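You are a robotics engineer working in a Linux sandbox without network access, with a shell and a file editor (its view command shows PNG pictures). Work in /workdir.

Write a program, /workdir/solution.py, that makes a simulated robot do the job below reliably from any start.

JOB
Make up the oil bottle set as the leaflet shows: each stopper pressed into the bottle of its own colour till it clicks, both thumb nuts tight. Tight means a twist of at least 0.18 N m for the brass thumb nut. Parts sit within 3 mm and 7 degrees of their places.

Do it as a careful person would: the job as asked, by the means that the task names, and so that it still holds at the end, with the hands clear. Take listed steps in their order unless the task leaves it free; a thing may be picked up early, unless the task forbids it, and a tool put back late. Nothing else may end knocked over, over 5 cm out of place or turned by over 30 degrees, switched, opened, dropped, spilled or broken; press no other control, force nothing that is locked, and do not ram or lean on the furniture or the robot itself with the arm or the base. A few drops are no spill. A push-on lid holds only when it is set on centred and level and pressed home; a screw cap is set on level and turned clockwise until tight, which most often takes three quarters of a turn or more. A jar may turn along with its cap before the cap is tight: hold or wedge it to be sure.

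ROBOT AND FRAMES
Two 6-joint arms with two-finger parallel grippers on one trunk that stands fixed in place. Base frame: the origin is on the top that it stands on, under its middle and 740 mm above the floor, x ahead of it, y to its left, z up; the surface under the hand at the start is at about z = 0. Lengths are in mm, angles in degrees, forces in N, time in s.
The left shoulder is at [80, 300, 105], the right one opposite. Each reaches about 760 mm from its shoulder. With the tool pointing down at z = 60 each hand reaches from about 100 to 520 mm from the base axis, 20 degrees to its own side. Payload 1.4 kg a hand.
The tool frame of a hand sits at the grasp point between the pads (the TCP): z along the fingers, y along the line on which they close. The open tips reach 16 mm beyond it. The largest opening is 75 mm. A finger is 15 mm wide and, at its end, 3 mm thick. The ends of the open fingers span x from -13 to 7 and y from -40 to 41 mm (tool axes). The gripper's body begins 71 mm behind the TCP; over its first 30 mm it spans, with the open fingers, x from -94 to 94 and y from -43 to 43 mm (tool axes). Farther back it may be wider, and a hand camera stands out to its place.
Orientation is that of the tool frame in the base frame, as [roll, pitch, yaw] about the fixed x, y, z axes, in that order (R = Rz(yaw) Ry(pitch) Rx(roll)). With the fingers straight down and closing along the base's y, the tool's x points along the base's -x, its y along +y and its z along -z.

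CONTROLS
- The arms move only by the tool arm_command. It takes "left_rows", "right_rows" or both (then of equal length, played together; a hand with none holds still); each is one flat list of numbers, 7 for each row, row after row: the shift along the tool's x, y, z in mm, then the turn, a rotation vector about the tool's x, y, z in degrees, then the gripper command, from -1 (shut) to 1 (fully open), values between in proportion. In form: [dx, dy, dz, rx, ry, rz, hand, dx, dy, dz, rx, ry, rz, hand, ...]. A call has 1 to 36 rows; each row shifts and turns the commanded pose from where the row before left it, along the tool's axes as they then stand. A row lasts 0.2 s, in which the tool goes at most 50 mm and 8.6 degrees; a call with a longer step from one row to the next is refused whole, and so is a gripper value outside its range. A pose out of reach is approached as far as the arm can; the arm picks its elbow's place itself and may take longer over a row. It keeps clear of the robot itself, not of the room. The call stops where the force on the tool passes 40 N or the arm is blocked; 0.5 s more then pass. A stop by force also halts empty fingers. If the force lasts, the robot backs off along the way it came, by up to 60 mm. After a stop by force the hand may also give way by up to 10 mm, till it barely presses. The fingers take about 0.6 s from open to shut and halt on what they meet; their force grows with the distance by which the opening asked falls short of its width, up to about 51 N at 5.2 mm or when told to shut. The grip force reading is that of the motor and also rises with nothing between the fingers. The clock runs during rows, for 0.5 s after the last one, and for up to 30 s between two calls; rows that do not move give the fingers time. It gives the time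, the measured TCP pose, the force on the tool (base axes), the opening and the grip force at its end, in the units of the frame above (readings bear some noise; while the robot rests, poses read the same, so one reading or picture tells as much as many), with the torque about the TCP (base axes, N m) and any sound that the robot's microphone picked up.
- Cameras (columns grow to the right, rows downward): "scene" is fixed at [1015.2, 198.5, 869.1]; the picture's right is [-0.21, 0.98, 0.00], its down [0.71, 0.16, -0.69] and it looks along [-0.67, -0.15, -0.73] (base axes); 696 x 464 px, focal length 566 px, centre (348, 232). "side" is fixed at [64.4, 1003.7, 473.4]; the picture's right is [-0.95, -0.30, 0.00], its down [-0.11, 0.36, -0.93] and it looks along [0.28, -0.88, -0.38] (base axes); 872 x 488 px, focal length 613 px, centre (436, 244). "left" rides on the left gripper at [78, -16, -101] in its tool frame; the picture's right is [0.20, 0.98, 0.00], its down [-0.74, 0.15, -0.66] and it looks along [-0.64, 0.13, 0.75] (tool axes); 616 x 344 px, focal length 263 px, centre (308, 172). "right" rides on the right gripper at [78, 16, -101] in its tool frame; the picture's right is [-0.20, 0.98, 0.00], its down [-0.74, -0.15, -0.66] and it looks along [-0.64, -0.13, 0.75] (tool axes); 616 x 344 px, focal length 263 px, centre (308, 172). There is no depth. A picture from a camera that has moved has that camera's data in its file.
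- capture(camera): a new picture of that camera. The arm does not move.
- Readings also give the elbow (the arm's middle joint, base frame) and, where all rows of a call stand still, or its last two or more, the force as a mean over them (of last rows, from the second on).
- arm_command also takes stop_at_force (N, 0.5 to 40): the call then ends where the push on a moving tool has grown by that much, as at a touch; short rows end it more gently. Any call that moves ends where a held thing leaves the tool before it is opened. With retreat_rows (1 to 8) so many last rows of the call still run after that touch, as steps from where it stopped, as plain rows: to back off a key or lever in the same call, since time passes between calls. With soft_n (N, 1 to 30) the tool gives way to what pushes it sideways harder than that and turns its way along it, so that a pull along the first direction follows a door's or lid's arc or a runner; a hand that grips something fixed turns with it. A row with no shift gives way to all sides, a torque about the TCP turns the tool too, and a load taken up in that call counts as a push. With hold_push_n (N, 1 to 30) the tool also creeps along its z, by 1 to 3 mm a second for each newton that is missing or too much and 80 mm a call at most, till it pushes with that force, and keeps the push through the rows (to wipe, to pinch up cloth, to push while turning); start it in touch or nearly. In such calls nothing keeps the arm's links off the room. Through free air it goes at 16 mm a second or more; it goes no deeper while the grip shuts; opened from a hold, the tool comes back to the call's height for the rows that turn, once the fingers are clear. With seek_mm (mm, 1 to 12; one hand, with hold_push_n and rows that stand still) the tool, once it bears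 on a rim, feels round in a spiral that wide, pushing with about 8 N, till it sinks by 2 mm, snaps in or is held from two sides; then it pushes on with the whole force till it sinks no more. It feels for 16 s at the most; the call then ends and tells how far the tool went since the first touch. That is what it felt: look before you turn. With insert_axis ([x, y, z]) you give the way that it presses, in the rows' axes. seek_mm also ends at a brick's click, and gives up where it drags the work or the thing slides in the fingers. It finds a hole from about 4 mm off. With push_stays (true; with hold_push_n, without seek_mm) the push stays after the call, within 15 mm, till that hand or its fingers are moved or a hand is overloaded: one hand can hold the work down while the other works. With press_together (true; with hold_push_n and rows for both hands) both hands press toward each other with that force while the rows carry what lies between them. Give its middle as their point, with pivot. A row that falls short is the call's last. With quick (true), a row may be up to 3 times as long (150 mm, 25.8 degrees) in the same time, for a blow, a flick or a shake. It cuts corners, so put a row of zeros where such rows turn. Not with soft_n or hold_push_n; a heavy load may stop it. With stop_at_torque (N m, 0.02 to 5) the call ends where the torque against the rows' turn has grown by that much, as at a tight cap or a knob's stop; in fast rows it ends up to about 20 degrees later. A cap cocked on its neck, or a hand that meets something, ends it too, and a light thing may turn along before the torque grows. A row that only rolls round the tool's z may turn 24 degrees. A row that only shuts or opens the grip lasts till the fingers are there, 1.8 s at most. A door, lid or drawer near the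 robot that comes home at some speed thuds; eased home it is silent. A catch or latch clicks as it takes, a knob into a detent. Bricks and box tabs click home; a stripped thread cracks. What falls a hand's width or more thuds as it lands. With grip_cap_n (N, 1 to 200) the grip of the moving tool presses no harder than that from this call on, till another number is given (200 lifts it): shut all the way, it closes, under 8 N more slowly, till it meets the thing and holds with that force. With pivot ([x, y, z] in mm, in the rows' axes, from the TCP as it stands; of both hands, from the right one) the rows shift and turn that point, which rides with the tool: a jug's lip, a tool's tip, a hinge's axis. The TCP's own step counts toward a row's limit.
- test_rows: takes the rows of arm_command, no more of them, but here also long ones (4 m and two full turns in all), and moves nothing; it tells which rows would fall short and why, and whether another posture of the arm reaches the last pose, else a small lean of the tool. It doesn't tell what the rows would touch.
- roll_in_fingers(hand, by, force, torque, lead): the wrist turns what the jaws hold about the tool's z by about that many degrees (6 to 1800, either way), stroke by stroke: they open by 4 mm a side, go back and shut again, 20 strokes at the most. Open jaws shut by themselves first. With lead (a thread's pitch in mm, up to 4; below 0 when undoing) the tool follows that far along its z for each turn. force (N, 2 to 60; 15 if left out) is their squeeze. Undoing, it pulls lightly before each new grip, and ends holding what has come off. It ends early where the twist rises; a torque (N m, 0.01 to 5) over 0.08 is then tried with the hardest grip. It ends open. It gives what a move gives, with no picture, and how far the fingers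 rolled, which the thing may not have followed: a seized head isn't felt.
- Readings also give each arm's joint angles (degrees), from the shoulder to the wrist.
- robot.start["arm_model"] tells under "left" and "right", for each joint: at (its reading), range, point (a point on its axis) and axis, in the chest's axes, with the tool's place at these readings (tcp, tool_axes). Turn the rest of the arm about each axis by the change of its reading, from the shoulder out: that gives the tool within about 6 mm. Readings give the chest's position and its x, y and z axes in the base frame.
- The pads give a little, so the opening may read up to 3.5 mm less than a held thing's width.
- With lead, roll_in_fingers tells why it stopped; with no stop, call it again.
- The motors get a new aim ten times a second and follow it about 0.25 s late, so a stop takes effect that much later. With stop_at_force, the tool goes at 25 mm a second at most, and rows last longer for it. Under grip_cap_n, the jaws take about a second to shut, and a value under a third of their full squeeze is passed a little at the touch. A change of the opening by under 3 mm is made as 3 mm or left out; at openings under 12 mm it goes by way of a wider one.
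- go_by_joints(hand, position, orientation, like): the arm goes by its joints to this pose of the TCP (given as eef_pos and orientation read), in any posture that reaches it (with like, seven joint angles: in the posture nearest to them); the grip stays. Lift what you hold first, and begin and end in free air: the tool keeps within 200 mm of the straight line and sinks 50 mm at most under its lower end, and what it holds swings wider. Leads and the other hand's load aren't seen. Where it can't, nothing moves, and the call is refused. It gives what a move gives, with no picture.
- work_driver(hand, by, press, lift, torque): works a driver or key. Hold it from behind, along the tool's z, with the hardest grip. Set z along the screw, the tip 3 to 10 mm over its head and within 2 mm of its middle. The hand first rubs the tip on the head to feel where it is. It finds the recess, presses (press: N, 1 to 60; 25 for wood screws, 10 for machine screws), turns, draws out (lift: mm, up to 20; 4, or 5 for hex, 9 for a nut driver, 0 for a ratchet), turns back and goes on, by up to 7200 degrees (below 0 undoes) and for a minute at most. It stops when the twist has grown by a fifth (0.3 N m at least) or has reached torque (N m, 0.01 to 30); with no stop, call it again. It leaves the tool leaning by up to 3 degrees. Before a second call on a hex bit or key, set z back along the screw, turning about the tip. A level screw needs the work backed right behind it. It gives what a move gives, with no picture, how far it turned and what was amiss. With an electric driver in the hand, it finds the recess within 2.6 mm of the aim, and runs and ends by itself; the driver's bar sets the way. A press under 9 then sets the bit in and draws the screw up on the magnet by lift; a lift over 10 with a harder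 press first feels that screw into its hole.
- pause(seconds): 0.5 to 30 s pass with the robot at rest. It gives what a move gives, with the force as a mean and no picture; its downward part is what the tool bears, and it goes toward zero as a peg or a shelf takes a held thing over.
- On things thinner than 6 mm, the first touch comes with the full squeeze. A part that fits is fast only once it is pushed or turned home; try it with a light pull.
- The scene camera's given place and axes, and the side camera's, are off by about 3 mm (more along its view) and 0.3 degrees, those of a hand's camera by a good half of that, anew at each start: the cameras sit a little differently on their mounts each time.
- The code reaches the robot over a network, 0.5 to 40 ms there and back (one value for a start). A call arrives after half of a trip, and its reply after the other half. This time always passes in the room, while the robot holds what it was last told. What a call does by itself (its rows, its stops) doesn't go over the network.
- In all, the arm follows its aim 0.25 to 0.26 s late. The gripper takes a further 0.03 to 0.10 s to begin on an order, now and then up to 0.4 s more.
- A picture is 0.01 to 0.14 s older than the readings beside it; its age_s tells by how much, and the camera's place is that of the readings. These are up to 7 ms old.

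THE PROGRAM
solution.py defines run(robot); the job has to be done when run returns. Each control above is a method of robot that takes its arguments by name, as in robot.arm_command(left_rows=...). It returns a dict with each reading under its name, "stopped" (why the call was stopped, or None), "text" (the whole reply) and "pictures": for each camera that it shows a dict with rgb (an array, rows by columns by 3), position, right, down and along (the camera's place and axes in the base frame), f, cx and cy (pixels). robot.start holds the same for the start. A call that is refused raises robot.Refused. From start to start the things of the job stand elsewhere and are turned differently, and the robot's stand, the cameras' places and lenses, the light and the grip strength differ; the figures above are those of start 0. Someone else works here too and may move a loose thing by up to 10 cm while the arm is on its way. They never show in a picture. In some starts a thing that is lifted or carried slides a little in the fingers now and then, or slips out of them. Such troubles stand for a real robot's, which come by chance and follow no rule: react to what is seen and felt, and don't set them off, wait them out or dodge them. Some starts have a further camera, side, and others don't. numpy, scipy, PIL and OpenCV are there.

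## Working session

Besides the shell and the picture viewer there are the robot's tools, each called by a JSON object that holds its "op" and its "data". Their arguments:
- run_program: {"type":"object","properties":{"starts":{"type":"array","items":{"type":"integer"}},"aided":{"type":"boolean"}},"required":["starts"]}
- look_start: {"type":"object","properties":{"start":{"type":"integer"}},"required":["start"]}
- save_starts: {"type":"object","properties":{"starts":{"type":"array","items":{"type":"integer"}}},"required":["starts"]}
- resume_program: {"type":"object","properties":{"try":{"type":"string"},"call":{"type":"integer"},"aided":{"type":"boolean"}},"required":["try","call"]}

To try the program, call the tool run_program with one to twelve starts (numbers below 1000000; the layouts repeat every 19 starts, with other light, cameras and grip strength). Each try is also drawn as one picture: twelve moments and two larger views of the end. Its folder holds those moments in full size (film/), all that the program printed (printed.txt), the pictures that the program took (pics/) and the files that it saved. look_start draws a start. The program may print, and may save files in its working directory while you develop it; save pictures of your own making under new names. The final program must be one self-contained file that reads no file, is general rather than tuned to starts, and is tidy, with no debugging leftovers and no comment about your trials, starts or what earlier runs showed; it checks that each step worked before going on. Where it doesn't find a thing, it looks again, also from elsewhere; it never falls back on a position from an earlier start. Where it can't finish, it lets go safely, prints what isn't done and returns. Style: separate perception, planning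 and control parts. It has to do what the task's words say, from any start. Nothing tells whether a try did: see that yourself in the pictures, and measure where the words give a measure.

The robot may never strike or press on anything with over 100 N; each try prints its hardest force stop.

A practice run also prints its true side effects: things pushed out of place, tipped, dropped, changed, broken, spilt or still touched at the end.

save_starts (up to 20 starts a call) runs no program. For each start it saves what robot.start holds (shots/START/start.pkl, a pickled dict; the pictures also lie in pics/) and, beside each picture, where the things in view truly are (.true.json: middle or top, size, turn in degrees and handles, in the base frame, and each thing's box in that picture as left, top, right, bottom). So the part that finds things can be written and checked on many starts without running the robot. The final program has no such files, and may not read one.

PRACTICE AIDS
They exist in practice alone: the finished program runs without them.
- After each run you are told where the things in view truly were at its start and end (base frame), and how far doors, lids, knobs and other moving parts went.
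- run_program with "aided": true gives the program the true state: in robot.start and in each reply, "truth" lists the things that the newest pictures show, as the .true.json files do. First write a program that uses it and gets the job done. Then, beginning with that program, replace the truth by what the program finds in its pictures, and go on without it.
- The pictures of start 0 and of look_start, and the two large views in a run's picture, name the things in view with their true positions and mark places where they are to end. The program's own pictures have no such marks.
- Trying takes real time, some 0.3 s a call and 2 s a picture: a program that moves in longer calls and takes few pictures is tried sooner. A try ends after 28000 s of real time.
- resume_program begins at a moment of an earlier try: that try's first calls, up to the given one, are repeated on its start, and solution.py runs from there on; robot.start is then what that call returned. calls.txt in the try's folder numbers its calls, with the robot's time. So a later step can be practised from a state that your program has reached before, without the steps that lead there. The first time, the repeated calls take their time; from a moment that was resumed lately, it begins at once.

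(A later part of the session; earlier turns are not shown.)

```bash
cd /workdir && python dev/sm.py 037 | head -6 | sed 's/the commanded pose is now[^}]*//'; cat src/g_plan.py
```

```text
037_start32 2595s <#9 search ['leaflet', 'blue bottle', 'collar', 'nut']> <#12 search ['blue bottle', 'collar']> <#15 search ['blue bottle', 'collar']> <#17 search ['blue bottle', 'collar']> <#20 search ['blue bottle', 'collar']> <#22 search ['collar']> | paldivR | dardivR | blabotR | grebotR | blubotR | whibotR | colR | colR | colR <#396 search ['collar']> <#400 search ['collar']> <#403 search ['collar']> <#406 search ['collar']> <#409 search ['collar', 'white stopper']> <#411 search ['collar']> | colR | blastoR s23 | grestoL {#513p238 the green bottle isn't where it was} s23 | blustoL <#584 cut:the arm would meet the other arm; short > <#586 cut:the arm would meet the other arm; short > <#588 cut:the arm would meet the other arm; short > <#590 cut:the arm would meet the other arm; short > FR0 s23 {#621p278 the white stopper isn't where it was} | whistoR s15 | hanL | nutR FR125 | nutL> T0.32 | nutR FR115 T0.55
037_start33 2303s <#9 search ['collar']> <#12 search ['collar']> <#14 search ['collar']> | paldivR | dardivR | blabotR | grebotL | blubotR | whibotR | colR | colR | colR | colR | blastoL s19 | grestoL s11 | blustoL s15 | whistoL s15 | hanL | nutL FL125 | nutR T0.32 FR119 T0.36
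037_start34 2431s <#9 search ['collar', 'blue stopper', 'white stopper']> <#11 search ['collar']> <#13 search ['collar']> <#16 search ['collar']> <#19 stand [230.0 -100.0 -0.0] 170.0> | cadR> | paldivR | dardivR | blabotR | grebotR | blubotR | whibotR | colR | colR | colR | colR | blastoL s19 | grestoL> | grestoL s19 | blustoL s11 | whistoR> | whistoR s15 | hanL | nutR FR119 | nutL T0.46 FR100 T0.41
037_start35 3223s <#9 stand [210.0 -60.0 0.0] -20.000000000000014> | whistoL> | cadR> | paldivL | dardivL | blabotR | grebotR | blubotR | whibotR {#303p140 the right arm was stopped in row 5 (right hand): the held thing left the tool; } | whibotL b b b b b b b b b b b b b b {#521p289 the white bottle doesn't go in} | whibotL {#556p306 the left hand doesn't get to the white bottle} | whibotR | colR | colR | colR | colR | blastoL {#782p411 the left hand doesn't get to the black stopper} | blastoL {#831p433 the black stopper has turned in the fingers} b {#857p448 the black stopper has turned in the fingers} {#871p457 the black stopper has turned in the fingers} s15 | grestoR> | grestoR s19 | blustoL> | blustoR s15 <#1040 search ['white stopper']> | whistoL s15 | hanL | nutL b b b b b b b b b b b b b b {#1265p644 the nut doesn't go in} | nutL FR100 | nutL T0.28 FR119 T0.41
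037_start36 2524s <#9 search ['white stopper']> <#11 stand [210.0 -100.0 -0.0] 20.0> | grebotR> | cadR> | paldivR | dardivR | blabotR | grebotR | blubotR | whibotR | colR | colR | colR | colR | blastoL s15 | grestoR s15 | blustoR {#582p273 the blue stopper has turned in the fingers} | blustoR s19 | whistoR> | whistoR s19 | hanR | nutL FR85 | nutL T0.31 FR119 T0.47
037_start37 2333s <#9 search ['black stopper']> <#11 search ['black stopper']> <#13 search ['black stopper']> <#16 search ['black stopper']> <#19 search ['black stopper']> <#21 search ['black stopper']> <#24 stand [290.0 -40.0 0.0] -20.000000000000014> | cadR> | paldivL | dardivL | blabotL | grebotL | blubotR | whibotR | colL | colR | colR | colR <#459 search ['black stopper']> | blastoR s23 | grestoL s15 | blustoL s15 | whistoL s23 | hanL | nutL FL125 | nutL T0.33 FR125 T0.35
# ======================================================================
# Planning: room to move in, and ways through it
# ======================================================================
FAR = 45.0
STRIDE = 1.5 * RAD
JOINT_WEIGHTS = np.array([1.0, 1.0, 0.9, 0.6, 0.5, 0.35])


class Space:
    """The room that an arm has, with its fingers so far open and a load (kind, pose in the tool).

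    Obstacles are pairs of kind and pose.  The other arm is in any of some postures, or parked."""

    def __init__(self, world, arm, obstacles, opening, load=None, postures=()):
        self.arm, self.load, self.opening = arm, load, round(opening)
        self.random = np.random.default_rng(world.pictures_taken)
        self.most_lean = load[0].most_lean * RAD if load else 0
        self.held = hand_balls(arm.side, self.opening)
        self.tips = LINK_COUNT + np.flatnonzero(self.held[:, 2] > -10)
        if load:
            balls = load[0].balls
            self.held = np.vstack([self.held, np.c_[carry(load[1], balls[:, :3]), balls[:, 3]]])
        self.obstacles = [(kind, inverse(pose), carry(pose, kind.bounds)) for kind, pose in obstacles]
        other = world.partner(arm)
        self.balls = [MAST, foot_balls(other.side)]
        for joints in postures if len(postures) else [parking(other.side)]:
            balls = world.robot_balls(other, joints)
            self.balls.append(np.vstack([balls[:LINK_COUNT], balls[LINK_COUNT::2] + (0, 0, 0, 15)]))
        self.low, self.high = world.fence()
        self.work = load if load and load[0].size > 150 else None

    def around(self, kind, pose):
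        """From now on the arm's links keep clear of a thing that the hand is to hold there."""
        self.work = (kind, pose) if kind.size > 150 else None
        return self

    def clearance(self, joints):
        """How far the arm stays from everything at these readings, up to FAR."""
        shape, joints = joints.shape[:-1], joints.reshape(-1, 6)
        result = np.full(len(joints), -99.0)
        usable = np.flatnonzero(joint_room(joints) > 0)
        for part in np.array_split(usable, len(usable) // 500 + 1) if len(usable) else ():
            result[part] = self.gaps(joints[part]).min(1)
        return np.minimum(result, FAR).reshape(shape)

    def gaps(self, joints):
        """The clearance of each ball of the arm, for each set of readings."""
        middles, radii = arm_balls(self.arm.side, self.arm.bent(joints), self.held)
        middles = carry(self.arm.base(), middles)
        gaps = middles[..., 2] - radii
        gaps[:, self.tips] += 10
        walls = np.minimum(middles[..., :2] - self.low, self.high - middles[..., :2]).min(-1)
        gaps = np.minimum(gaps, walls - radii + 15)
        low, high = middles - (radii + FAR)[:, None], middles + (radii + FAR)[:, None]
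        lowest, highest = low.min(1), high.max(1)

        def near(points):
            least, most = points.min(0), points.max(0)
            rows = np.flatnonzero(((lowest < most) & (highest > least)).all(1))
            row, ball = np.nonzero(((low[rows] < most) & (high[rows] > least)).all(2))
            return rows[row], ball

        for kind, back, bounds in self.obstacles:
            at = near(bounds)
            gaps[at] = np.minimum(gaps[at], kind.distance(carry(back, middles[at])) - radii[at[1]])
        for balls in self.balls:
            at = near(np.vstack([balls[:, :3] - balls[:, 3:], balls[:, :3] + balls[:, 3:]]))
            apart = (cdist(middles[at], balls[:, :3]) - balls[:, 3]).min(1)
            gaps[at] = np.minimum(gaps[at], apart - radii[at[1]] - 10)
        if self.work:
            kind, pose = self.work
            pose = self.arm.tool_at(joints) @ pose if self.load else pose
            apart = kind.distance(carry(inverse(pose), middles[:, :LINK_COUNT])) - radii[:LINK_COUNT]
            gaps[:, :LINK_COUNT] = np.minimum(gaps[:, :LINK_COUNT], apart)
        own = np.concatenate([np.tile(foot_balls(self.arm.side)[:, :3], (len(joints), 1, 1)),
                              middles[:, :5]], 1)
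        bulk = LINK_COUNT + np.flatnonzero(self.held[:, 3] > 4)
        apart = np.linalg.norm(middles[:, bulk, None] - own[:, None], axis=-1).min(-1)
        gaps[:, bulk] = np.minimum(gaps[:, bulk], apart - radii[bulk] - 36)
        return np.c_[gaps, 4 + 2 * room_to_itself(self.arm.side, joints, self.opening)]

    def lean(self, joints):
        """By how much the load leans from upright."""
        return np.arccos(np.clip(self.arm.tool_at(joints)[..., 2, :3] @ self.load[1][:3, 2], -1, 1))


def joint_distance(first, second):
    return np.linalg.norm((first - second) * JOINT_WEIGHTS, axis=-1)


LIFTS = np.array([(0, -1, 0, 0, 0, 0), (0, 0, -1, 0, 0, 0), (0, -1, 0.7, 0, 0, 0),
                  (0, -0.4, -0.8, 1.2, 0, 0)])


def within_range(joints, room=0.1 * RAD):
    return np.clip(joints, JOINT_LOW + room, JOINT_HIGH - room)


def stations(ends, count, width, random):
    """Joint angles that a way might pass: some lifted off its ends, and some at random."""
    lifts = np.vstack([LIFTS * size * RAD for size in (5, 11, 19, 30)])
    part = np.clip(random.uniform(-0.3, 1.3, (count, 1)), 0, 1)
    scatter = random.normal(size=(count, 6)) * random.uniform(0, width * RAD, (count, 1))
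    scatter += LIFTS[random.integers(0, 4, count)] * random.uniform(0, 2 * width * RAD, (count, 1))
    return within_range(np.vstack([ends[0] + lifts, ends[1] + lifts,
                                   ends[0] + (ends[1] - ends[0]) * part + scatter]), 1.5 * RAD)


def shortest_way(want, nodes):
    """The shortest way from the first node to the second, by way of others, that lacks no room."""
    lengths = joint_distance(nodes[:, None], nodes)
    costs, checked = lengths + 0.08, set()
    for _ in range(100):
        total, before = dijkstra(costs, indices=0, return_predecessors=True)
        if not np.isfinite(total[1]):
            break
        route = [1]
        while route[0] != 0:
            route.insert(0, before[route[0]])
        for edge in sorted(set(zip(route[:-1], route[1:])) - checked):
            joints = np.linspace(*nodes[list(edge)], int(lengths[edge] / STRIDE) + 3)
            lack = want(joints)
            if lack.max() > 0:
                away = joint_distance(nodes, joints[lack.argmax()])
                costs += 0.15 * (away[:, None] + away < 1.02 * lengths)
                costs[edge] = costs[edge[::-1]] = np.inf
                break
            checked.add(edge)
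        else:
            return nodes[route[1:]]
    return None


def free_parts(want, starts, targets):
    """What part of each straight line in joint space can be gone before room is lacking."""
    strides = STRIDE / np.maximum(joint_distance(starts, targets), STRIDE)
    gone, going = np.zeros(len(starts)), np.ones(len(starts), bool)
    while going.any():
        ahead = np.minimum(gone + strides, 1)
        going[going] = want((starts + (targets - starts) * ahead[:, None])[going]) <= 0
        gone[going] = ahead[going]
        going &= gone < 1
    return gone


def winding_way(want, ends, random):
    """A way that is found by growing chains of joint angles from both ends, till two meet."""
    trees = [[ends[:1]], [ends[1:]]]
    for own, other in [trees, trees[::-1]] * 20:
        tips, aims = (np.array([chain[-1] for chain in tree]) for tree in (own, other))
        meet = np.argsort(joint_distance(aims[:, None], tips).min(1)
                          * random.uniform(1, 3, len(aims)))[:6]
        scatter = random.normal(size=(40, 6)) * (np.ptp(ends, axis=0) / 2 + 35 * RAD)
        targets = np.vstack([aims[meet], ends.mean(0) + scatter])
        nearest = joint_distance(targets[:, None], tips).argmin(1)
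        starts, level = tips[nearest], slice(-20, None)
        targets[level, 3] = starts[level, 1:4].sum(1) - targets[level, 1:3].sum(1)
        targets[level, 4] = starts[level, 4]
        gone = free_parts(want, starts, targets)
        for k in np.flatnonzero(gone[:len(meet)] == 1):
            chain = np.vstack([own[nearest[k]], other[meet[k]][::-1]])
            chain = chain if own is trees[0] else chain[::-1]
            way = shortest_way(want, np.vstack([ends, chain[1:-1]]))
            return chain[1:] if way is None else way
        reached = starts + (targets - starts) * 0.8 * gone[:, None]
        own += [np.vstack([own[nearest[k]], reached[k]])
                for k in np.flatnonzero(joint_distance(starts, reached) > STRIDE)]
    return None


def find_way(space, start, goal):
    """Waypoints in joint space that lead to the goal with room to spare; None if none is found."""
    ends = np.array([start, goal])
    at_ends = space.gaps(ends)
    at_ends = np.minimum(at_ends - 1, at_ends * 0.8)
    least_room = min(joint_room(ends).min(), 0) - 0.1 * RAD
    most_lean = max(space.most_lean, space.lean(ends).max() + 2 * RAD) if space.most_lean else 0

    def lacking(margin, joints):
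        """How much room is lacking at each of these joint angles; near the ends less will do."""
        away = joint_distance(joints[:, None], ends)[..., None] / RAD
        lack = (np.minimum(margin, (at_ends + 0.6 * away).min(1)) - space.gaps(joints)).max(1)
        lack = np.maximum(lack, (least_room - joint_room(joints)) / RAD)
        return np.maximum(lack, (space.lean(joints) - most_lean) / RAD) if most_lean else lack

    for margin, count, width in ((22, 0, 0), (22, 200, 14), (15, 600, 25), (9, 900, 30), (4, 999, 15)):
        want, nodes = functools.partial(lacking, margin), stations(ends, count, width, space.random)
        way = shortest_way(want, np.vstack([ends, nodes[lacking(margin + 4, nodes) < 0][:160]]))
        if way is None and margin < 12:
            way = winding_way(want, ends, space.random)
            say("winding", margin, None if way is None else len(way))
        if way is not None:
            return way
    return None


def parking(side):
    """Joint angles at which an arm is high out of the other one's way."""
    return np.array([20 * side, -25, -25, -10, 0, 0]) * RAD


def facing(side, place):
    """Joint angles at which the hand's camera roughly faces a place on the table."""
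    ahead, aside = place[0] - 60, place[1] - 300 * side
    return np.array([np.arctan2(aside, max(ahead, 60)), (np.hypot(ahead, aside) - 380) / 400,
                     0.1, -0.4, 0, 0])


def lookout(side):
    """Joint angles from which the hand's camera overlooks its side of the table."""
    return np.array([10 * side, -46, 16, -4, -30 * side, 90 * side]) * RAD
```

```bash
cd /workdir && cat src/g_quest.py
```

```text
# ======================================================================
# Planning: grasps and seats
# ======================================================================
POINTING_DOWN = frame(np.diag([-1.0, 1.0, -1.0]))


def holding(point, tilt, depth, spin=0):
    """The tool's pose in a thing's axes, when a point of the thing lies so deep between the pads.
    It is spun about the thing's z and tilted about the line on which the fingers close (above
    zero lifts the camera's side)."""
    return (shift(*point) @ turn(2, spin * RAD) @ POINTING_DOWN @ turn(1, tilt * RAD)
            @ shift(1, 0, -depth))


class Grasps:
    """The ways to hold a kind of thing.

    spare: the gap on each side of it while the fingers are open.
    lift: how far the hand goes straight up from it."""

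    def __init__(self, kind, width, spare, lift, depth, points, spins, tilts, cost):
        self.kind, self.spare, self.lift = kind, spare, lift
        self.turns = turn(2, np.arange(kind.turns) * 2 * np.pi / kind.turns)
        self.tools, self.costs, self.widths = np.zeros((0, 4, 4)), np.zeros(0), np.zeros(0)
        body = hand_balls(1, width + 2 * spare)
        for point, spin, tilt in itertools.product(points, spins, tilts):
            tool = holding(point, tilt, depth, spin)
            if (kind.distance(carry(tool, body[:, :3])) - body[:, 3]).min() > min(spare - 1, 4):
                self.add(tool, cost(point, tilt), width)

    def add(self, tool, cost, width):
        self.tools = np.concatenate([self.tools, tool[None]])
        self.costs, self.widths = np.r_[self.costs, cost], np.r_[self.widths, width]


@functools.cache
def grasps_of(name):
    kind, sort = KINDS[name], name.split()[-1]
    tilts = range(-50, 31, 5)

    def upright(point, tilt):
        return (tilt / 35) ** 2 + (min(tilt + 15, 0) / 16) ** 2

    if sort == "divider":
        points = [(x, 0, 50) for x in (-48, -44, -40, -36, -20, 20, 36, 40, 44, 48)]
        grasps = Grasps(kind, 2 * kind.halves[0, 1], 8, 26, 6, points, [0], tilts[2:],
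                        lambda point, tilt: (tilt / 30) ** 2 + (point[0] / 35) ** 2)
        for x, spin, tilt in itertools.product((-22, 22), (0, 180), (-40, -30, 0, 20, 30, 35)):
            edgeways = holding((x, -28, 6 * abs(np.sin(tilt * RAD))), tilt, 13, spin)
            grasps.add(inverse(kind.rests[0]) @ edgeways, (tilt / 35) ** 2, 56)
        return grasps
    if sort == "bottle":
        grasps = Grasps(kind, 23.6, 8, 34, 2, [(0, 0, 114)], range(0, 90, 15), tilts[::2], upright)
        for tilt in (-90, -70, -60, -50, -40, 45, 55, 90):
            grasps.add(holding((0, 0, 60), tilt, 3), 8, 49.6)
        return grasps
    if sort == "collar":
        return Grasps(kind, 39.8, 6, 24, 8, [(0, 0, 7.5)], [0], [-100, -85, -70, -60, *tilts], upright)
    if sort == "nut":
        return Grasps(kind, 25, 7, 24, 8, [(0, 0, 11)], [0], [-100, -85, -70, -60, *tilts],
                      lambda point, tilt: (tilt / 50) ** 2)
    if sort == "handle":
        points = [(x, 0, 7) for x in (-30, 0, 30)]
        return Grasps(kind, 22, 7, 24, 7, points, [0], range(-50, 41, 5),
                      lambda point, tilt: (tilt / 50) ** 2 + (point[0] / 40) ** 2)
    if sort == "stopper":
        grasps = Grasps(kind, 26.2, 7, 34, 6, [(0, 0, 8)], [0], range(-150, 151, 6),
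                        lambda point, tilt: min(((tilt + 20) / 50) ** 2, 3))
        for end in (-1, 1):
            grasps.add(shift(z=1) @ turn(0, end * np.pi / 2) @ shift(1, 0, -7), 5, 34)
        return grasps
    points = [(x, y, 34) for x in (-45, -24, 24, 45) for y in (-62.5, 62.5)]
    return Grasps(kind, 11, 8, 34, 2, points, [0], tilts,
                  lambda point, tilt: (tilt / 40) ** 2 + (point[0] / 30) ** 2)


def way_up(tools):
    """The most upright way along which open fingers leave a thing without brushing it."""
    return unit(UP - tools[..., :3, 1] * tools[..., 2:3, 1])


def stand_costs(space, tools, lift, least=1):
    """How awkward it is to bring the tool down to these poses from so high above, and up again."""
    costs = np.full(tools.shape[:-2], np.inf)
    open_to = (tools[..., 2, 2] < -0.15) & (np.abs(tools[..., 2, 1]) < 0.6)
    tools, heights = tools[open_to], np.linspace(0, lift, int(lift / 25) + 2)
    joints = space.arm.joints_to(np.array([moved(tools, height * UP) for height in heights]
                                          + [moved(tools, min(lift, 36) * way_up(tools))]))
    room = joint_room(joints).min(0)
    clearance = np.where(room > (0.9 + 0.3 * least) * RAD, FAR, -99.0)
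    for level in joints:
        left = clearance > least
        clearance[left] = np.minimum(clearance[left], space.clearance(level[left]))
    costs[open_to] = np.where(clearance > least, 12 * np.exp(-clearance.clip(-9) / 5)
                              + 12 * np.exp(-room.clip(0) / (2.5 * RAD)) + 14 * tools[:, 2, 1] ** 2, np.inf)
    return costs


def jamming(arm, kind, holds, starts, ends):
    """A cost where a tall thing, held so, would hit the arm's links between two tool poses."""
    if kind.size < 250:
        return 0
    joints = np.linspace(*np.broadcast_arrays(arm.joints_to(starts), arm.joints_to(ends)), 30)
    joints = np.nan_to_num(joints)
    middles, radii = arm_balls(arm.side, joints, np.zeros((0, 4)))
    gaps = kind.distance(carry(holds @ inverse(tool_pose(arm.side, joints)), middles)) - radii
    return 40 * (gaps.min((0, -1)) < 2)


def cramped(arm, tools):
    """Whether an arm lacks the room for the command that presses down hard at these poses."""
    joints = np.nan_to_num(arm.joints_to(tools))
    joints -= giving_way(arm.side, joints, 25 * UP)
    return (joint_room(joints) < 0) | (room_to_itself(arm.side, joints, 26) < 12)


class Seat:
    """Where a thing of some name belongs: a pose in its support's axes, or on the table.

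    gates: the heights over that pose at which it has to find its way into something.
    play: how far it may be off sideways there.
    early: how far above that pose the fingers have to let it go.
    beside: other things that help to see where it is."""

    def __init__(self, name, support, pose, gates=(), play=3.0, early=0, beside=()):
        self.name, self.support, self.pose, self.beside = name, support, pose, beside
        self.gates, self.play, self.early = gates, play, early
        self.lift = max(gates, default=20) + 5
        self.holder, self.fast, self.turned = None, False, 0.0

    def is_pressed(self):
        return bool(self.support) and self.name.endswith("stopper")

    def is_filled(self):
        return bool(self.holder and self.holder.found and self.holder.parent is self.support)

    def is_done(self):
        return self.is_filled() and (self.fast or not (self.is_pressed() or self.name == "nut"))

    def place(self, layout=None):
        """The seated thing's pose in the room."""
        if self.support is None:
            return self.pose
        return (layout[self.support] if layout else self.support.where()) @ self.pose

    def lowest(self, layout=None):
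        return moved(self.place(layout), self.early * UP)


CELLS = {"black": (29.5, 30), "green": (-29.5, 30), "blue": (29.5, -30), "white": (-29.5, -30)}


def seats_of(world):
    """The seats in the order of the leaflet; the caddy's label faces along its -y."""
    caddy, bottles = world["caddy"], [world[colour + " bottle"] for colour in COLOURS]
    return [Seat("pale divider", caddy, shift(z=9), [36], 0.4, 14),
            Seat("dark divider", caddy, shift(z=9) @ turn(2, np.pi / 2), [56, 36, 28], 0.6),
            *[Seat(colour + " bottle", caddy, shift(*CELLS[colour], 9), [54, 34], 1.5)
              for colour in COLOURS],
            *[Seat("collar", bottle, shift(z=91.5), [36.5], 1.2, 6) for bottle in bottles],
            *[Seat(colour + " stopper", bottle, shift(z=128), [16], 1.2)
              for colour, bottle in zip(COLOURS, bottles)],
            Seat("handle", caddy, shift(z=184.2), [25], 0.8),
            *[Seat("nut", caddy, shift(x, 0, 203), [6.2], 0.4, 0, [world["handle"]]) for x in STUDS]]


# ======================================================================
# Planning: which arm takes what where
# ======================================================================
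Move = collections.namedtuple("Move", "cost arm thing hold width spare seat")
NO_MOVE = Move(np.inf, *[None] * 6)
NARROW = 3.5
DETOUR = 9.0
OUT_OF_THE_WAY = shift(z=-999)


def cheapest(moves):
    return min(moves, key=lambda move: move.cost, default=NO_MOVE)


def wariness(thing, arm, tools):
    """A cost for tool poses like those in which an arm has failed at a thing."""
    return sum(2 + 7 * np.exp(((tools[..., :3, :3] * tool[:3, :3]).sum((-1, -2)) - 3) / 0.15)
               for fumbler, tool in thing.fumbles if fumbler is arm)


def is_loose(thing):
    """Whether a thing is one of the parts that may stand anywhere on the table."""
    return thing.name.split()[-1] in ("bottle", "collar", "nut", "stopper")


class Planner:
    """Plans on a layout: the things' poses, as they are or as they might be."""

    def __init__(self, world, layout=None, reserved=()):
        self.world, self.arms, self.reserved = world, list(world.arms.values()), list(reserved)
        self.layout = layout or {thing: thing.where() for thing in world.things if thing.met}

    def after(self, thing, pose):
        return Planner(self.world, {**self.layout, thing: pose}, self.reserved)

    def obstacles(self, but=None):
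        return [(thing.kind, pose) for thing, pose in self.layout.items()
                if thing is not but and but not in thing.carriers()]

    def space(self, arm, opening, but=None, laden=False, postures=()):
        """An arm's room among all things but one, which is in its hand if it is laden."""
        load = (but.kind, but.pose) if laden and but else None
        return Space(self.world, arm, self.obstacles(but), opening, load, postures)

    def stands(self, arm, thing, pose, lift, spare, usable=True, least=1):
        """For each way to hold a thing at a pose: the least cost, and the tool in its axes."""
        grasps = grasps_of(thing.name)
        holds = grasps.turns[None] @ grasps.tools[:, None]
        costs = np.full(holds.shape[:2], np.inf)
        for width in set(grasps.widths[usable & (grasps.widths > 0)]):
            chosen = usable & (grasps.widths == width)
            space = self.space(arm, width + 2 * spare, thing).around(thing.kind, pose)
            costs[chosen] = stand_costs(space, pose @ holds[chosen], lift, least)
        return costs.min(1), holds[np.arange(len(holds)), costs.argmin(1)]

    def picks(self, arm, thing):
        """The costs, holds and spare openings for picking a thing up, narrow in a tight place.
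        A lying bottle is best not taken by its neck, about which it would swing."""
        grasps, pose = grasps_of(thing.name), self.layout[thing]
        costs, holds = self.stands(arm, thing, pose, grasps.lift, grasps.spare)
        tight, others = self.stands(arm, thing, pose, grasps.lift, NARROW, costs > 8, -1.5)
        narrow = tight + 4 < costs
        holds = np.where(narrow[:, None, None], others, holds)
        costs = np.minimum(tight + 4, costs) + grasps.costs + wariness(thing, arm, pose @ holds)
        if thing.name.endswith("bottle") and pose[2, 2] < 0.5:
            costs += 25 * (grasps.widths < 30)
        return costs, holds, np.where(narrow, NARROW, grasps.spare)

    def settings(self, arm, thing, seat, usable=True, starts=None):
        """The cost of seating a thing, for each way to hold it, coming from these tool poses."""
        pose = seat.lowest(self.layout)
        costs, holds = self.stands(arm, thing, pose, seat.lift - seat.early, NARROW, usable)
        if starts is not None:
            costs[usable] += jamming(arm, thing.kind, holds[usable], starts[usable], pose @ holds[usable])
        return costs + 6 * cramped(arm, pose @ holds) if seat.is_pressed() else costs

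    def direct(self, thing, seat, picks=None):
        """The best move by which one arm takes a thing to a seat."""
        moves = []
        for arm in self.arms:
            costs, holds, spares = picks[arm] if picks else self.picks(arm, thing)
            costs = costs + self.settings(arm, thing, seat, np.isfinite(costs),
                                          self.layout[thing] @ holds)
            best = costs.argmin()
            moves.append(Move(costs[best], arm, thing, holds[best],
                              grasps_of(thing.name).widths[best], spares[best], seat))
        return cheapest(moves)

    def slots(self, divider):
        """Seats for a divider in its slot of the rack: as it came, or standing on its end."""
        slot, on_end = shift(*dict(KINDS["rack"].carries)[divider.name]), shift(-28) @ lying(61.5)
        poses = [shift(x) @ turn(2, yaw) @ on_end for x in (-25, 25) for yaw in (0, np.pi)]
        return [Seat(divider.name, self.world["rack"], slot @ pose, [14], 0.6)
                for pose in [np.eye(4), *poses]]

    def spots(self, thing, rest, centre=(300, 0), count=10):
        """Free seats on the table for a thing that rests so, well apart, those near a place first."""
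        places = np.mgrid[130:481:20, -440:441:20, 12:13].reshape(3, -1).T
        room = np.min([kind.distance(carry(inverse(pose), places))
                       for kind, pose in self.obstacles(thing) + self.reserved], 0)
        room -= np.linalg.norm(carry(rest, thing.kind.bounds)[:, :2], axis=1).max()
        feet = cdist(places[:, :2], [(60, 300), (60, -300), (-60, 0)]).min(1)
        costs = np.linalg.norm(places[:, :2] - centre, axis=1) / 60 + 14 * np.exp(-room / 22)
        costs[(room < 12) | (feet < 190)] = np.inf
        poses = turn(2, np.arange(0, thing.kind.period(rest), 30) * RAD) @ rest
        seats = []
        while len(seats) < count * len(poses) and np.isfinite(costs.min()):
            place = places[costs.argmin()]
            costs += 4 * ramp(np.linalg.norm(places - place, axis=1), 110, 0) + 9 * (places == place).all(1)
            seats += [Seat(thing.name, None, shift(*place[:2]) @ pose) for pose in poses]
        return seats

    def stages(self, thing, **where):
        """Seats at which a thing may stop on its way."""
        if thing.name.endswith("divider"):
            return self.slots(thing)
        return self.spots(thing, thing.kind.rests[0], **where)

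    def onward(self, thing, seats, further=lambda seat: 0):
        """A function that tells the cost of taking a thing from a stage to the best of some seats,
        and further from there."""
        grasps, tolls = grasps_of(thing.name), [further(seat) for seat in seats]
        ends = {arm: np.min([self.settings(arm, thing, seat) + toll for seat, toll in zip(seats, tolls)], 0)
                for arm in self.arms}

        def cost(stage):
            return min((end + grasps.costs + self.stands(arm, thing, stage.place(), grasps.lift,
                                                         grasps.spare, np.isfinite(end))[0]).min()
                       for arm, end in ends.items())
        return cost

    def relay(self, thing, stages, onward=lambda stage: 0):
        """The best move that sets a thing down at one of some stages, and its cost from there on."""
        picks, best = {arm: self.picks(arm, thing) for arm in self.arms}, NO_MOVE
        least = min(costs.min() for costs, _, _ in picks.values())
        for k, stage in enumerate(stages if np.isfinite(least) else ()):
            if k > 0.3 * len(stages) and best.cost < least + DETOUR + 13:
                break
            move = self.direct(thing, stage, picks)
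            cost = move.cost + DETOUR + 3 * k / len(stages)
            if cost < best.cost:
                best = cheapest([best, move._replace(cost=cost + onward(stage))])
        return best

    def turn_round(self, thing, seat):
        """The best move that lays a fallen thing down as it lies, but so that it can be stood up."""
        first = self.onward(thing, [seat])
        onward = self.onward(thing, [seat, *self.stages(thing, count=2)],
                             lambda stage: 0 if stage is seat else DETOUR + first(stage))
        return self.relay(thing, self.spots(thing, thing.kind.rests[-1]), onward)

    def next_move(self, things, seat):
        """The best move that brings one of some things to a seat, or nearer to it.  A divider that
        lies flat can only be taken by its edges, and has to go back into the rack first."""
        if seat.name.endswith("divider") and abs(self.layout[things[0]][2, 1]) > 0.5:
            seat = self.slots(things[0])[0]
        best = cheapest([self.direct(thing, seat) for thing in things])
        if best.cost > DETOUR + 5:
            best = cheapest([best] + [self.relay(thing, self.stages(thing), self.onward(thing, [seat]))
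                                      for thing in things])
        if not np.isfinite(best.cost):
            best = cheapest([self.turn_round(thing, seat) for thing in things])
        return best

    def setting(self, arm, thing, seat, least=-3):
        """The cost of seating a thing as it is held, and the best turn about its own z."""
        turns = grasps_of(thing.name).turns
        space = self.space(arm, arm.opening + 2 * NARROW, thing).around(thing.kind, seat.lowest())
        tools = seat.lowest() @ turns @ inverse(thing.pose)
        costs = stand_costs(space, tools, seat.lift - seat.early, least)
        costs += jamming(arm, thing.kind, inverse(thing.pose), arm.where(), tools)
        return costs.min(), turns[costs.argmin()]

    def regrip(self, thing):
        """The best move that takes hold of a thing where it is."""
        moves = []
        for arm in self.arms:
            costs, holds, spares = self.picks(arm, thing)
            costs += 6 * cramped(arm, self.layout[thing] @ holds)
            best = costs.argmin()
            moves.append(Move(costs[best], arm, thing, holds[best],
                              grasps_of(thing.name).widths[best], spares[best], None))
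        return cheapest(moves)

    def swing(self, nut):
        """The move that takes hold of a nut on its stud for the longest clockwise stroke,
        and the angle of that stroke."""
        angles, best = np.arange(72) * 5 * RAD, (NO_MOVE, 0)
        for arm, tilt in itertools.product(self.arms, (-25, -30, -35, -40, -45)):
            holds = turn(2, -angles) @ holding((0, 0, 11.5), tilt, 9)
            space, tools = self.space(arm, 37, nut), self.layout[nut] @ holds
            costs = stand_costs(space, moved(tools, -2 * UP), 6, 2)
            for start in np.flatnonzero(np.isfinite(stand_costs(space, tools, 24))):
                count = np.argmin(np.roll(np.isfinite(costs), -start))
                cost = np.roll(costs, -start)[:count].sum() / max(count, 1) / 3 + 200 / (count + 0.1)
                cost += wariness(nut, arm, tools[start])
                if count > 3 and cost < best[0].cost:
                    best = Move(cost, arm, nut, holds[start], 25, 6, None), angles[count - 1]
        return best

    def resting_place(self, arm, thing, seat=None):
        """A stage for a held thing, from where it can go on to its seat; or None."""
        onward = self.onward(thing, [seat]) if seat else lambda stage: 0
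        others = [self.spots(thing, rest, count=3) for rest in thing.kind.rests]
        for stages in [self.stages(thing, centre=(300, 60 * arm.side)), *others]:
            costs = [self.setting(arm, thing, stage, 1)[0] for stage in stages]
            costs = [cost + min(onward(stage), 50) if np.isfinite(cost) else cost
                     for cost, stage in zip(costs, stages)]
            if np.isfinite(min(costs, default=np.inf)):
                return stages[np.argmin(costs)]
        return None

    def clearing(self, thing, stand):
        """The best move that takes a thing out of the way of the caddy's new stand."""
        planner = Planner(self.world, self.layout, [(KINDS["caddy"], stand.pose)])
        side = np.sign(thing.middle()[1] - stand.pose[1, 3])
        return planner.relay(thing, planner.stages(thing, centre=(300, 170 * side)))

    def outlook(self, seats, cleared=(), limit=np.inf):
        """How awkward it will be to fill these seats, once some things have been cleared away."""
        planner, total = self, 0.0
        spare = [thing for thing in self.layout if self.world["caddy"] not in thing.carriers()]
        for thing in cleared:
            planner = planner.after(thing, OUT_OF_THE_WAY)
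        for seat in seats:
            thing = next((thing for thing in spare if thing.name == seat.name), None)
            if thing and total < limit:
                spare.remove(thing)
                grasps = grasps_of(seat.name)
                picks = [grasps.costs if thing in cleared else planner.picks(arm, thing)[0]
                         for arm in self.arms]
                relayed = grasps.costs + np.min(picks) + DETOUR * (1 if is_loose(thing) else 4)
                if "stopper" in seat.name:
                    relayed[np.abs(grasps.tools[:, 2, 2]) > np.cos(40 * RAD)] = np.inf
                total += min(90, *[(planner.settings(arm, thing, seat) + np.minimum(costs, relayed)).min()
                                   for arm, costs in zip(self.arms, picks)])
                planner = planner.after(thing, seat.place(planner.layout))
        return total

    def in_the_way(self, pose, margin):
        """The things that would be closer than a margin to the caddy at this pose."""
        ground = carry(pose, np.mgrid[-94:95:23.5, -68:69:17, 6:7].reshape(3, -1).T)
        return [thing for thing, place in self.layout.items() if thing.name != "caddy"
                and thing.kind.distance(carry(inverse(place), ground)).min() < margin]

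    def caddy_stands(self, count):
        """Poses for the caddy that promise to suit both arms, and what has to make way there."""
        x, y, yaw = np.mgrid[210:421:20, -200:181:20, 0:180:10].reshape(3, -1)
        costs = 0
        for arm in self.arms:
            askew = np.abs(wrapped(yaw - np.arctan2(y - 300 * arm.side, x - 60) / RAD, 180))
            far = np.hypot(x - 60, y - 300 * arm.side)
            costs += np.minimum((np.maximum(far - 340, 0) / 35) ** 2 + (np.minimum(far - 270, 0) / 25) ** 2
                                + ((askew - 45) / 14) ** 2, 16)
        backs = inverse(frame(None, np.c_[x, y, 0 * x]) @ turn(2, yaw * RAD))
        for thing, pose in self.layout.items():
            if thing.name not in ("caddy", "leaflet") and not thing.carriers():
                points = carry(backs, carry(pose, thing.kind.balls[:, :3]))[..., :2]
                gap = np.linalg.norm(np.maximum(np.abs(points) - (94, 68), 0), axis=-1)
                gap = (gap - thing.kind.balls[:, 3]).min(1)
                costs += ramp(gap, 45, 15) * 4 if is_loose(thing) else ramp(gap, 60, 15) * 4 + 99 * (gap < 15)
        for _ in range(count):
            best = costs.argmin()
            costs += 5 * ramp(np.hypot(np.hypot(x - x[best], y - y[best]),
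                                       3 * wrapped(yaw - yaw[best], 180)), 90, 0)
            pose = inverse(backs[best])
            yield pose, self.in_the_way(pose, 16)

    def better_stand(self, seats):
        """A seat on the table to which the caddy should be moved first; None if it stands well."""
        caddy = self.world["caddy"]
        best, least = None, self.outlook(seats) - DETOUR
        picks = {arm: self.picks(arm, caddy) for arm in self.arms}
        for pose, blockers in self.caddy_stands(14):
            cleared = Planner(self.world, {**self.layout, **dict.fromkeys(blockers, OUT_OF_THE_WAY)})
            total = cleared.direct(caddy, Seat("caddy", None, pose), picks).cost + DETOUR * len(blockers)
            if total < least and all(is_loose(thing) for thing in blockers):
                if np.cos(yaw_of(pose) - yaw_of(self.layout[caddy])) < 0:
                    pose = pose @ turn(2, np.pi)
                total += self.after(caddy, pose).outlook(seats, blockers, least - total)
                if total < least:
                    best, least = Seat("caddy", None, pose), total
        return best

    def best_view(self, space, points, joints, costs, balls=np.zeros((0, 4))):
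        """Of joint angles with their costs, those from which the hand's camera sees the most of
        some points, past the things and some balls; None if none has room."""
        best = np.argsort(costs)[:600]
        best = best[space.clearance(joints[best]) > 32][:40]
        camera = self.world.cameras[space.arm.name]
        lens = camera.lens(space.opening)
        others = [(kind, inverse(back)) for kind, back, _ in space.obstacles
                  if np.median(kind.distance(carry(back, points))) > 2]
        held = [(space.load[0], inverse(camera.pose) @ space.load[1])] if space.load else []
        for k in best:
            back = inverse(space.arm.tool_at(joints[k]) @ camera.pose)
            shown, lens.balls = carry(back, points), np.c_[carry(back, balls[:, :3]), 0.85 * balls[:, 3]]
            things = held + [(kind, back @ pose) for kind, pose in others]
            costs[k] += 6 * (1 - np.mean(lens.shows(shown) & unhidden(shown, things)))
        return joints[best[costs[best].argmin()]] if len(best) else None

    def viewpoint(self, space, points, near, distance, lowest=0, shunned=np.zeros(3)):
        """Joint angles not far from `near` at which the hand's camera sees these points well, and
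        not along a shunned line."""
        random = np.random.default_rng(self.world.pictures_taken)
        joints = near + random.normal(size=(6000, 6)) / JOINT_WEIGHTS * random.uniform(0, 0.5, (6000, 1))
        joints = joints[joint_room(joints) > 2 * RAD]
        tools = space.arm.tool_at(joints)
        eyes = tools @ self.world.cameras[space.arm.name].pose
        seen = carry(inverse(eyes), points.mean(0))
        costs = (2 * joint_distance(joints, near) + 9 * (tools[:, 2, 3] < lowest)
                 + 4 * (unit(eyes[:, :3, 3] - points.mean(0)) @ shunned) ** 2
                 + 2 * np.abs(np.log(np.linalg.norm(seen, axis=1) / distance))
                 + 3 * np.linalg.norm((unit(seen) - unit((0, -0.1, 1))) * (0.6, 1, 1), axis=1))
        if space.most_lean:
            costs += 9 * (space.lean(joints) > space.most_lean - 3 * RAD)
        return self.best_view(space, points, joints, costs)

    def vantage(self, arm, points, postures):
        """Joint angles at which an idle hand's camera sees, from another side, the points at which
        the other hand works in these postures."""
        random, count = np.random.default_rng(self.world.pictures_taken), 60000
        camera, other, target = self.world.cameras[arm.name], self.world.partner(arm), points.mean(0)
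        distance = random.uniform(170, 400, count)
        seen = unit(random.uniform((-0.85, -0.45, 1), (0.85, 0.25, 1), (count, 3))) * distance[:, None]
        axes = Rotation.random(count, random).as_matrix()
        eyes = frame(axes, target - np.einsum("nij,nj->ni", axes, seen))
        tools = eyes @ inverse(camera.pose)
        keep = (tools[:, 2, 3] > 130) & (np.linalg.norm(tools[:, :3, 3] - target, axis=1) > 130)
        keep[keep] = joint_room(joints_for(arm.side, tools[keep])) > 0
        joints, sights = arm.joints_to(tools[keep]), unit(eyes[keep, :3, 3] - target)
        rival = other.tool_at(postures[0]) @ self.world.cameras[other.name].pose
        costs = (5 * np.log(distance[keep]) + 3 * (sights @ unit(rival[:3, 3] - target)) ** 2
                 + 0.3 * np.nan_to_num(joint_distance(joints, parking(arm.side)))
                 + 9 * (joint_room(joints) < 3 * RAD))
        return self.best_view(self.space(arm, 75, postures=postures), points, joints, costs,
                              self.world.robot_balls(other, postures[0]))
```

```bash
cd /workdir && awk '{split($2,a,"#"); if (a[2]>=560 && a[2]<=620) print}' runs/037_start32/say.txt | cut -c1-330; cat dev/lt.py; cat dev/th.py
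```

```text
1136 #562 p259 gripped blue stopper opening 25.1
1156 #570 p263    miss [-0.4 -0.5 0.6 2.2 3.5 40.5] F [0.2 -0.3 -0.9]
1160 #573 p264    miss [-0.2 -0.1 0.2 -0.2 -0.0 20.3] F [0.6 -0.5 0.2]
1166 #577 p267    miss [0.0 -0.4 0.0 -0.6 0.1 8.0] F [-0.2 8.5 -2.1]
1166 #577 p267   gate 16 0 height 8.0
1172 #581 p270    miss [-0.5 -1.3 0.2 -0.4 -0.2 5.2] F [-0.8 -1.9 2.6]
1172 #581 p270   down 5.2
1177 #582 p270   pressed 11 [] [283.9 -196.4 165.1] [-0.9 1.1 -0.6]
1182 #583 p270   pressed 15 [] [284.1 -196.1 165.0] [1.0 7.0 -1.1]
1184 #584 p270 left hand out of reach, approached as far as the arm can: row 4 (row 4: the arm would meet the other arm; short by 15.0 mm and 3.0 degrees)
1185 #585 p270   pressed 19 [] [282.8 -196.4 165.5] [0.4 -6.4 2.4]
1187 #586 p270 left hand out of reach, approached as far as the arm can: row 3 (row 3: the arm would meet the other arm; short by 14.0 mm and 2.0 degrees)
1188 #587 p270   pressed 23 [] [282.6 -196.3 165.1] [0.8 -2.5 1.7]
1190 #588 p270 left hand out of reach, approached as far as the arm can: row 3 (row 3: the arm would meet the other arm; short by 37.0 mm and 7.0 degrees)
1192 #589 p270   pressed 27 [] [283.1 -197.0 165.6] [-0.3 -5.2 2.3]
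1194 #590 p270 left hand out of reach, approached as far as the arm can: row 4 (row 4: the arm would meet the other arm; short by 24.0 mm and 5.0 degrees)
1196 #591 p270   pressed 31 [] [283.9 -195.4 165.2] [-0.9 -7.8 2.1]
1203 #597 p273 == fasten blue stopper right 2.7 0.0
1226 #611 p277   pressed 11 [] [300.3 -179.4 151.4] [1.2 0.3 0.1]
1231 #612 p277   pressed 15 [] [300.3 -179.5 151.4] [-0.4 0.8 -0.9]
1236 #613 p277   pressed 19 [] [300.2 -179.1 151.4] [-0.8 -0.9 0.3]
1241 #614 p277 heard: snap
1241 #614 p277   pressed 23 ['snap'] [300.3 -179.1 150.3] [-1.4 -0.1 -0.3]
from rp import *
L=read_log(rundir(sys.argv[1]),False);a,b=int(sys.argv[2]),int(sys.argv[3])
for e in L:
    if a<=e['n']<=b and e['name']!='capture':
        r=e['r'];h='left' if 'left_rows' in e['kw'] else 'right'
        print(e['n'],h,len(e['kw'].get(h+'_rows',[]))//7,r['clock'],r[h+'_eef_pos'],'op',r[h+'_opening'],r[h+'_grip_force'],'F',r[h+'_force'],r[h+'_wrist_torque'],r['stopped'],[(k,v) for k,v in r.items() if 'sound' in k],[l for l in r['text'].split('\n') if not l.startswith(('left_','right_','chest','clock'))] if len(sys.argv)>4 else '')
"""history of true poses: th.py RUN key [from to]"""
from rp import *
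L=read_log(rundir(sys.argv[1]),False);last=None;p=0;a,b=(int(sys.argv[3]),int(sys.argv[4])) if len(sys.argv)>3 else (0,1e9)
out=[]
for e in L:
    p+=e['name']=='capture'
    v=[(*map(int,t['centre']),int(t['yaw']),t['tilt']) for t in e['r'].get('truth') or [] if sys.argv[2] in t['name']]
    if v and (last is None or len(v)!=len(last) or np.abs(np.array(v)-np.array(last)).max()>1) and a<=e['n']<=b: out.append('#%d p%d %s'%(e['n'],p,' '.join(str(x).replace(' ','') for x in v)));last=v
print(' | '.join(out))
```

```bash
cd /workdir && awk '{split($2,a,"#"); if (a[2]>=295 && a[2]<=420) print}' runs/037_start35/say.txt | cut -c1-200
```

```text
708 #295 p136    miss [1.4 -0.3 2.1 -3.8 7.4 56.9] F [-0.3 -0.7 -2.9]
712 #298 p138    miss [-0.2 -0.0 0.4 0.8 -1.0 58.2] F [-0.9 -0.2 -3.0]
717 #301 p140    miss [-0.3 0.1 0.4 -0.4 -1.0 46.3] F [-0.5 0.9 -2.0]
717 #301 p140   gate 54 0 height 46.3
718 #302 p140 stopped in row 5 (right hand): the held thing left the tool; the commanded pose is now the measured one
719 #303 p140 SETBACK the right arm was stopped in row 5 (right hand): the held thing left the tool; the commanded pose is now the measured one
745 #318 p146 == white bottle left 7.3 to caddy [-29.5 -30.0 9.0] hold [-5.2 -9.1 -59.8 -0.7 1.2 115.8]
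761 #330 p151 gripped white bottle opening 23.8
794 #341 p157    miss [-1.1 -0.3 -0.3 0.9 -7.0 62.1] F [0.8 0.7 -2.7]
801 #346 p161    miss [-0.2 -0.2 -0.6 0.6 -2.3 59.8] F [0.6 -0.5 -1.1]
808 #351 p165    miss [-0.0 -0.3 -0.3 0.8 -0.0 59.9] F [-0.8 1.3 -3.2]
816 #356 p169    miss [-0.2 -0.0 -0.2 0.6 -1.3 46.8] F [0.2 -0.3 -1.8]
816 #356 p169   gate 54 0 height 46.8
824 #358 p169   gate 34 0 height 44.9
832 #363 p173    miss [-0.6 -0.5 -0.4 1.1 -1.7 46.6] F [0.2 -1.5 -0.7]
838 #364 p173   gate 34 1 height 45.0
846 #369 p177    miss [-0.3 -0.4 -0.4 1.0 -0.1 46.6] F [-1.2 1.3 -2.7]
853 #370 p177   gate 34 2 height 44.7
861 #375 p181    miss [-0.5 -0.1 -0.2 -0.3 -2.0 46.8] F [-1.1 0.2 -1.6]
867 #376 p181   gate 34 3 height 45.0
876 #381 p185    miss [0.4 -0.6 0.0 3.4 1.9 46.3] F [0.0 0.1 0.4]
883 #386 p189    miss [0.1 -0.7 0.1 2.8 1.3 46.3] F [-0.2 1.5 -2.8]
890 #391 p193    miss [0.2 -0.6 0.0 2.6 2.2 46.5] F [0.6 -0.7 0.2]
896 #392 p193   gate 34 4 height 44.8
904 #397 p197    miss [0.0 -0.2 -0.3 -1.8 1.2 46.6] F [0.1 1.0 -0.1]
911 #402 p201    miss [-0.1 0.0 -0.1 -1.3 1.0 46.8] F [-0.4 0.4 0.2]
917 #403 p201   gate 34 5 height 45.0
925 #408 p205    miss [-0.2 0.1 -0.1 -1.4 -1.3 46.5] F [-2.0 3.7 -1.8]
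932 #409 p205   gate 34 6 height 44.7
941 #414 p209    miss [0.9 -0.3 0.1 0.3 6.7 46.4] F [0.5 0.2 1.1]
949 #419 p213    miss [0.0 -0.7 -0.1 2.7 2.5 46.4] F [-0.9 -2.6 4.3]
```

```bash
cd /workdir && python dev/th.py 037_start35 white 280 700; echo; python dev/th.py 037_start35 caddy 0 1400; cat dev/ov.py; ls runs/037_start35/*.pkl
```

```text
#280 p127 (306,-405,64,39,0) | #284 p128 (297,-405,92,46,2) | #288 p131 (185,-184,109,159,12) | #290 p132 (176,-77,129,163,2) | #296 p136 (173,-69,131,161,1) | #299 p138 (174,-69,119,161,1) | #302 p140 (173,-67,74,161,0) | #331 p151 (173,-68,126,161,1) | #333 p152 (170,-117,207,-154,21) | #335 p153 (175,-80,145,132,2) | #342 p157 (176,-77,143,132,1) | #347 p161 (177,-75,143,132,1) | #352 p165 (177,-76,130,133,1) | #358 p169 (176,-74,130,132,3) | #359 p169 (176,-76,130,132,1) | #364 p173 (176,-74,130,133,3) | #365 p173 (177,-77,130,133,1) | #370 p177 (176,-75,130,134,3) | #371 p177 (178,-75,130,133,1) | #376 p181 (177,-72,130,133,3) | #377 p181 (176,-74,130,132,1) | #392 p193 (176,-73,129,133,4) | #393 p193 (177,-77,130,135,1) | #403 p201 (177,-75,130,135,3) | #404 p201 (175,-72,130,133,2) | #409 p205 (174,-70,129,133,4) | #410 p205 (175,-74,130,134,1) | #415 p209 (175,-77,130,133,2) | #420 p213 (175,-80,130,134,2) | #425 p217 (175,-78,130,133,4) | #426 p217 (177,-80,131,136,2) | #441 p229 (177,-77,130,137,5) | #442 p229 (175,-76,130,133,3) | #457 p241 (175,-74,130,133,5) | #458 p241 (176,-79,130,135,1) | #473 p253 (176,-77,130,135,3) | #474 p253 (179,-75,131,137,3) | #489 p265 (179,-73,130,138,4) | #490 p265 (176,-74,130,134,1) | #505 p277 (175,-73,129,134,3) | #506 p277 (179,-77,130,136,1) | #521 p289 (179,-75,130,136,3) | #522 p289 (176,-90,143,136,4) | #529 p293 (228,74,108,155,2) | #533 p296 (228,77,65,155,2) | #538 p299 (226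,77,64,155,0) | #582 p316 (227,78,115,155,0) | #584 p317 (322,-219,261,-143,31) | #585 p317 (337,-227,206,-138,32) | #587 p318 (175,-72,150,-109,1) | #593 p322 (176,-70,131,-110,1) | #597 p324 (174,-70,118,-109,1) | #600 p326 (175,-69,111,-109,1) | #601 p326 (175,-70,98,-109,1) | #604 p328 (176,-69,74,-110,0)

#0 p0 (328,-92,105,-94,0) | #43 p16 (333,-92,149,-94,1) | #45 p17 (210,-55,144,-20,1) | #47 p18 (211,-54,107,-20,2) | #50 p19 (212,-51,105,-20,0)
import sys,glob,cv2,numpy as np
run=sorted(glob.glob('/workdir/runs/'+sys.argv[1]+'*'))[-1];ids=eval(sys.argv[2]);S=float(sys.argv[3]) if len(sys.argv)>3 else .5
c=eval(sys.argv[4]) if len(sys.argv)>4 else None;ims=[]
for i in ids:
    im=cv2.imread(f'{run}/ov/{i}.jpg')
    if im is None: continue
    if c: t=im[:28,:c[2]-c[0]];im=np.vstack([t,im[c[1]:c[3],c[0]:c[2]]])
    else: im=cv2.resize(im,(1232,688))
    ims.append(cv2.resize(im,None,fx=S,fy=S,interpolation=cv2.INTER_AREA))
n=max(1,min(len(ims),1900//ims[0].shape[1]));ims+=[ims[0]*0]*(-len(ims)%n)
cv2.imwrite('/workdir/v/a.jpg',np.vstack([np.hstack(ims[k:k+n]) for k in range(0,len(ims),n)]))
runs/037_start35/state_1040_13.pkl
runs/037_start35/state_1093_14.pkl
runs/037_start35/state_1141_15.pkl
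runs/037_start35/state_144_2.pkl
runs/037_start35/state_1500_16.pkl
runs/037_start35/state_186_3.pkl
runs/037_start35/state_228_4.pkl
runs/037_start35/state_270_5.pkl
runs/037_start35/state_52_0.pkl
runs/037_start35/state_611_6.pkl
runs/037_start35/state_650_7.pkl
runs/037_start35/state_688_8.pkl
runs/037_start35/state_727_9.pkl
runs/037_start35/state_767_10.pkl
runs/037_start35/state_901_11.pkl
runs/037_start35/state_92_1.pkl
runs/037_start35/state_968_12.pkl
runs/037_start35/state_9_s.pkl
```

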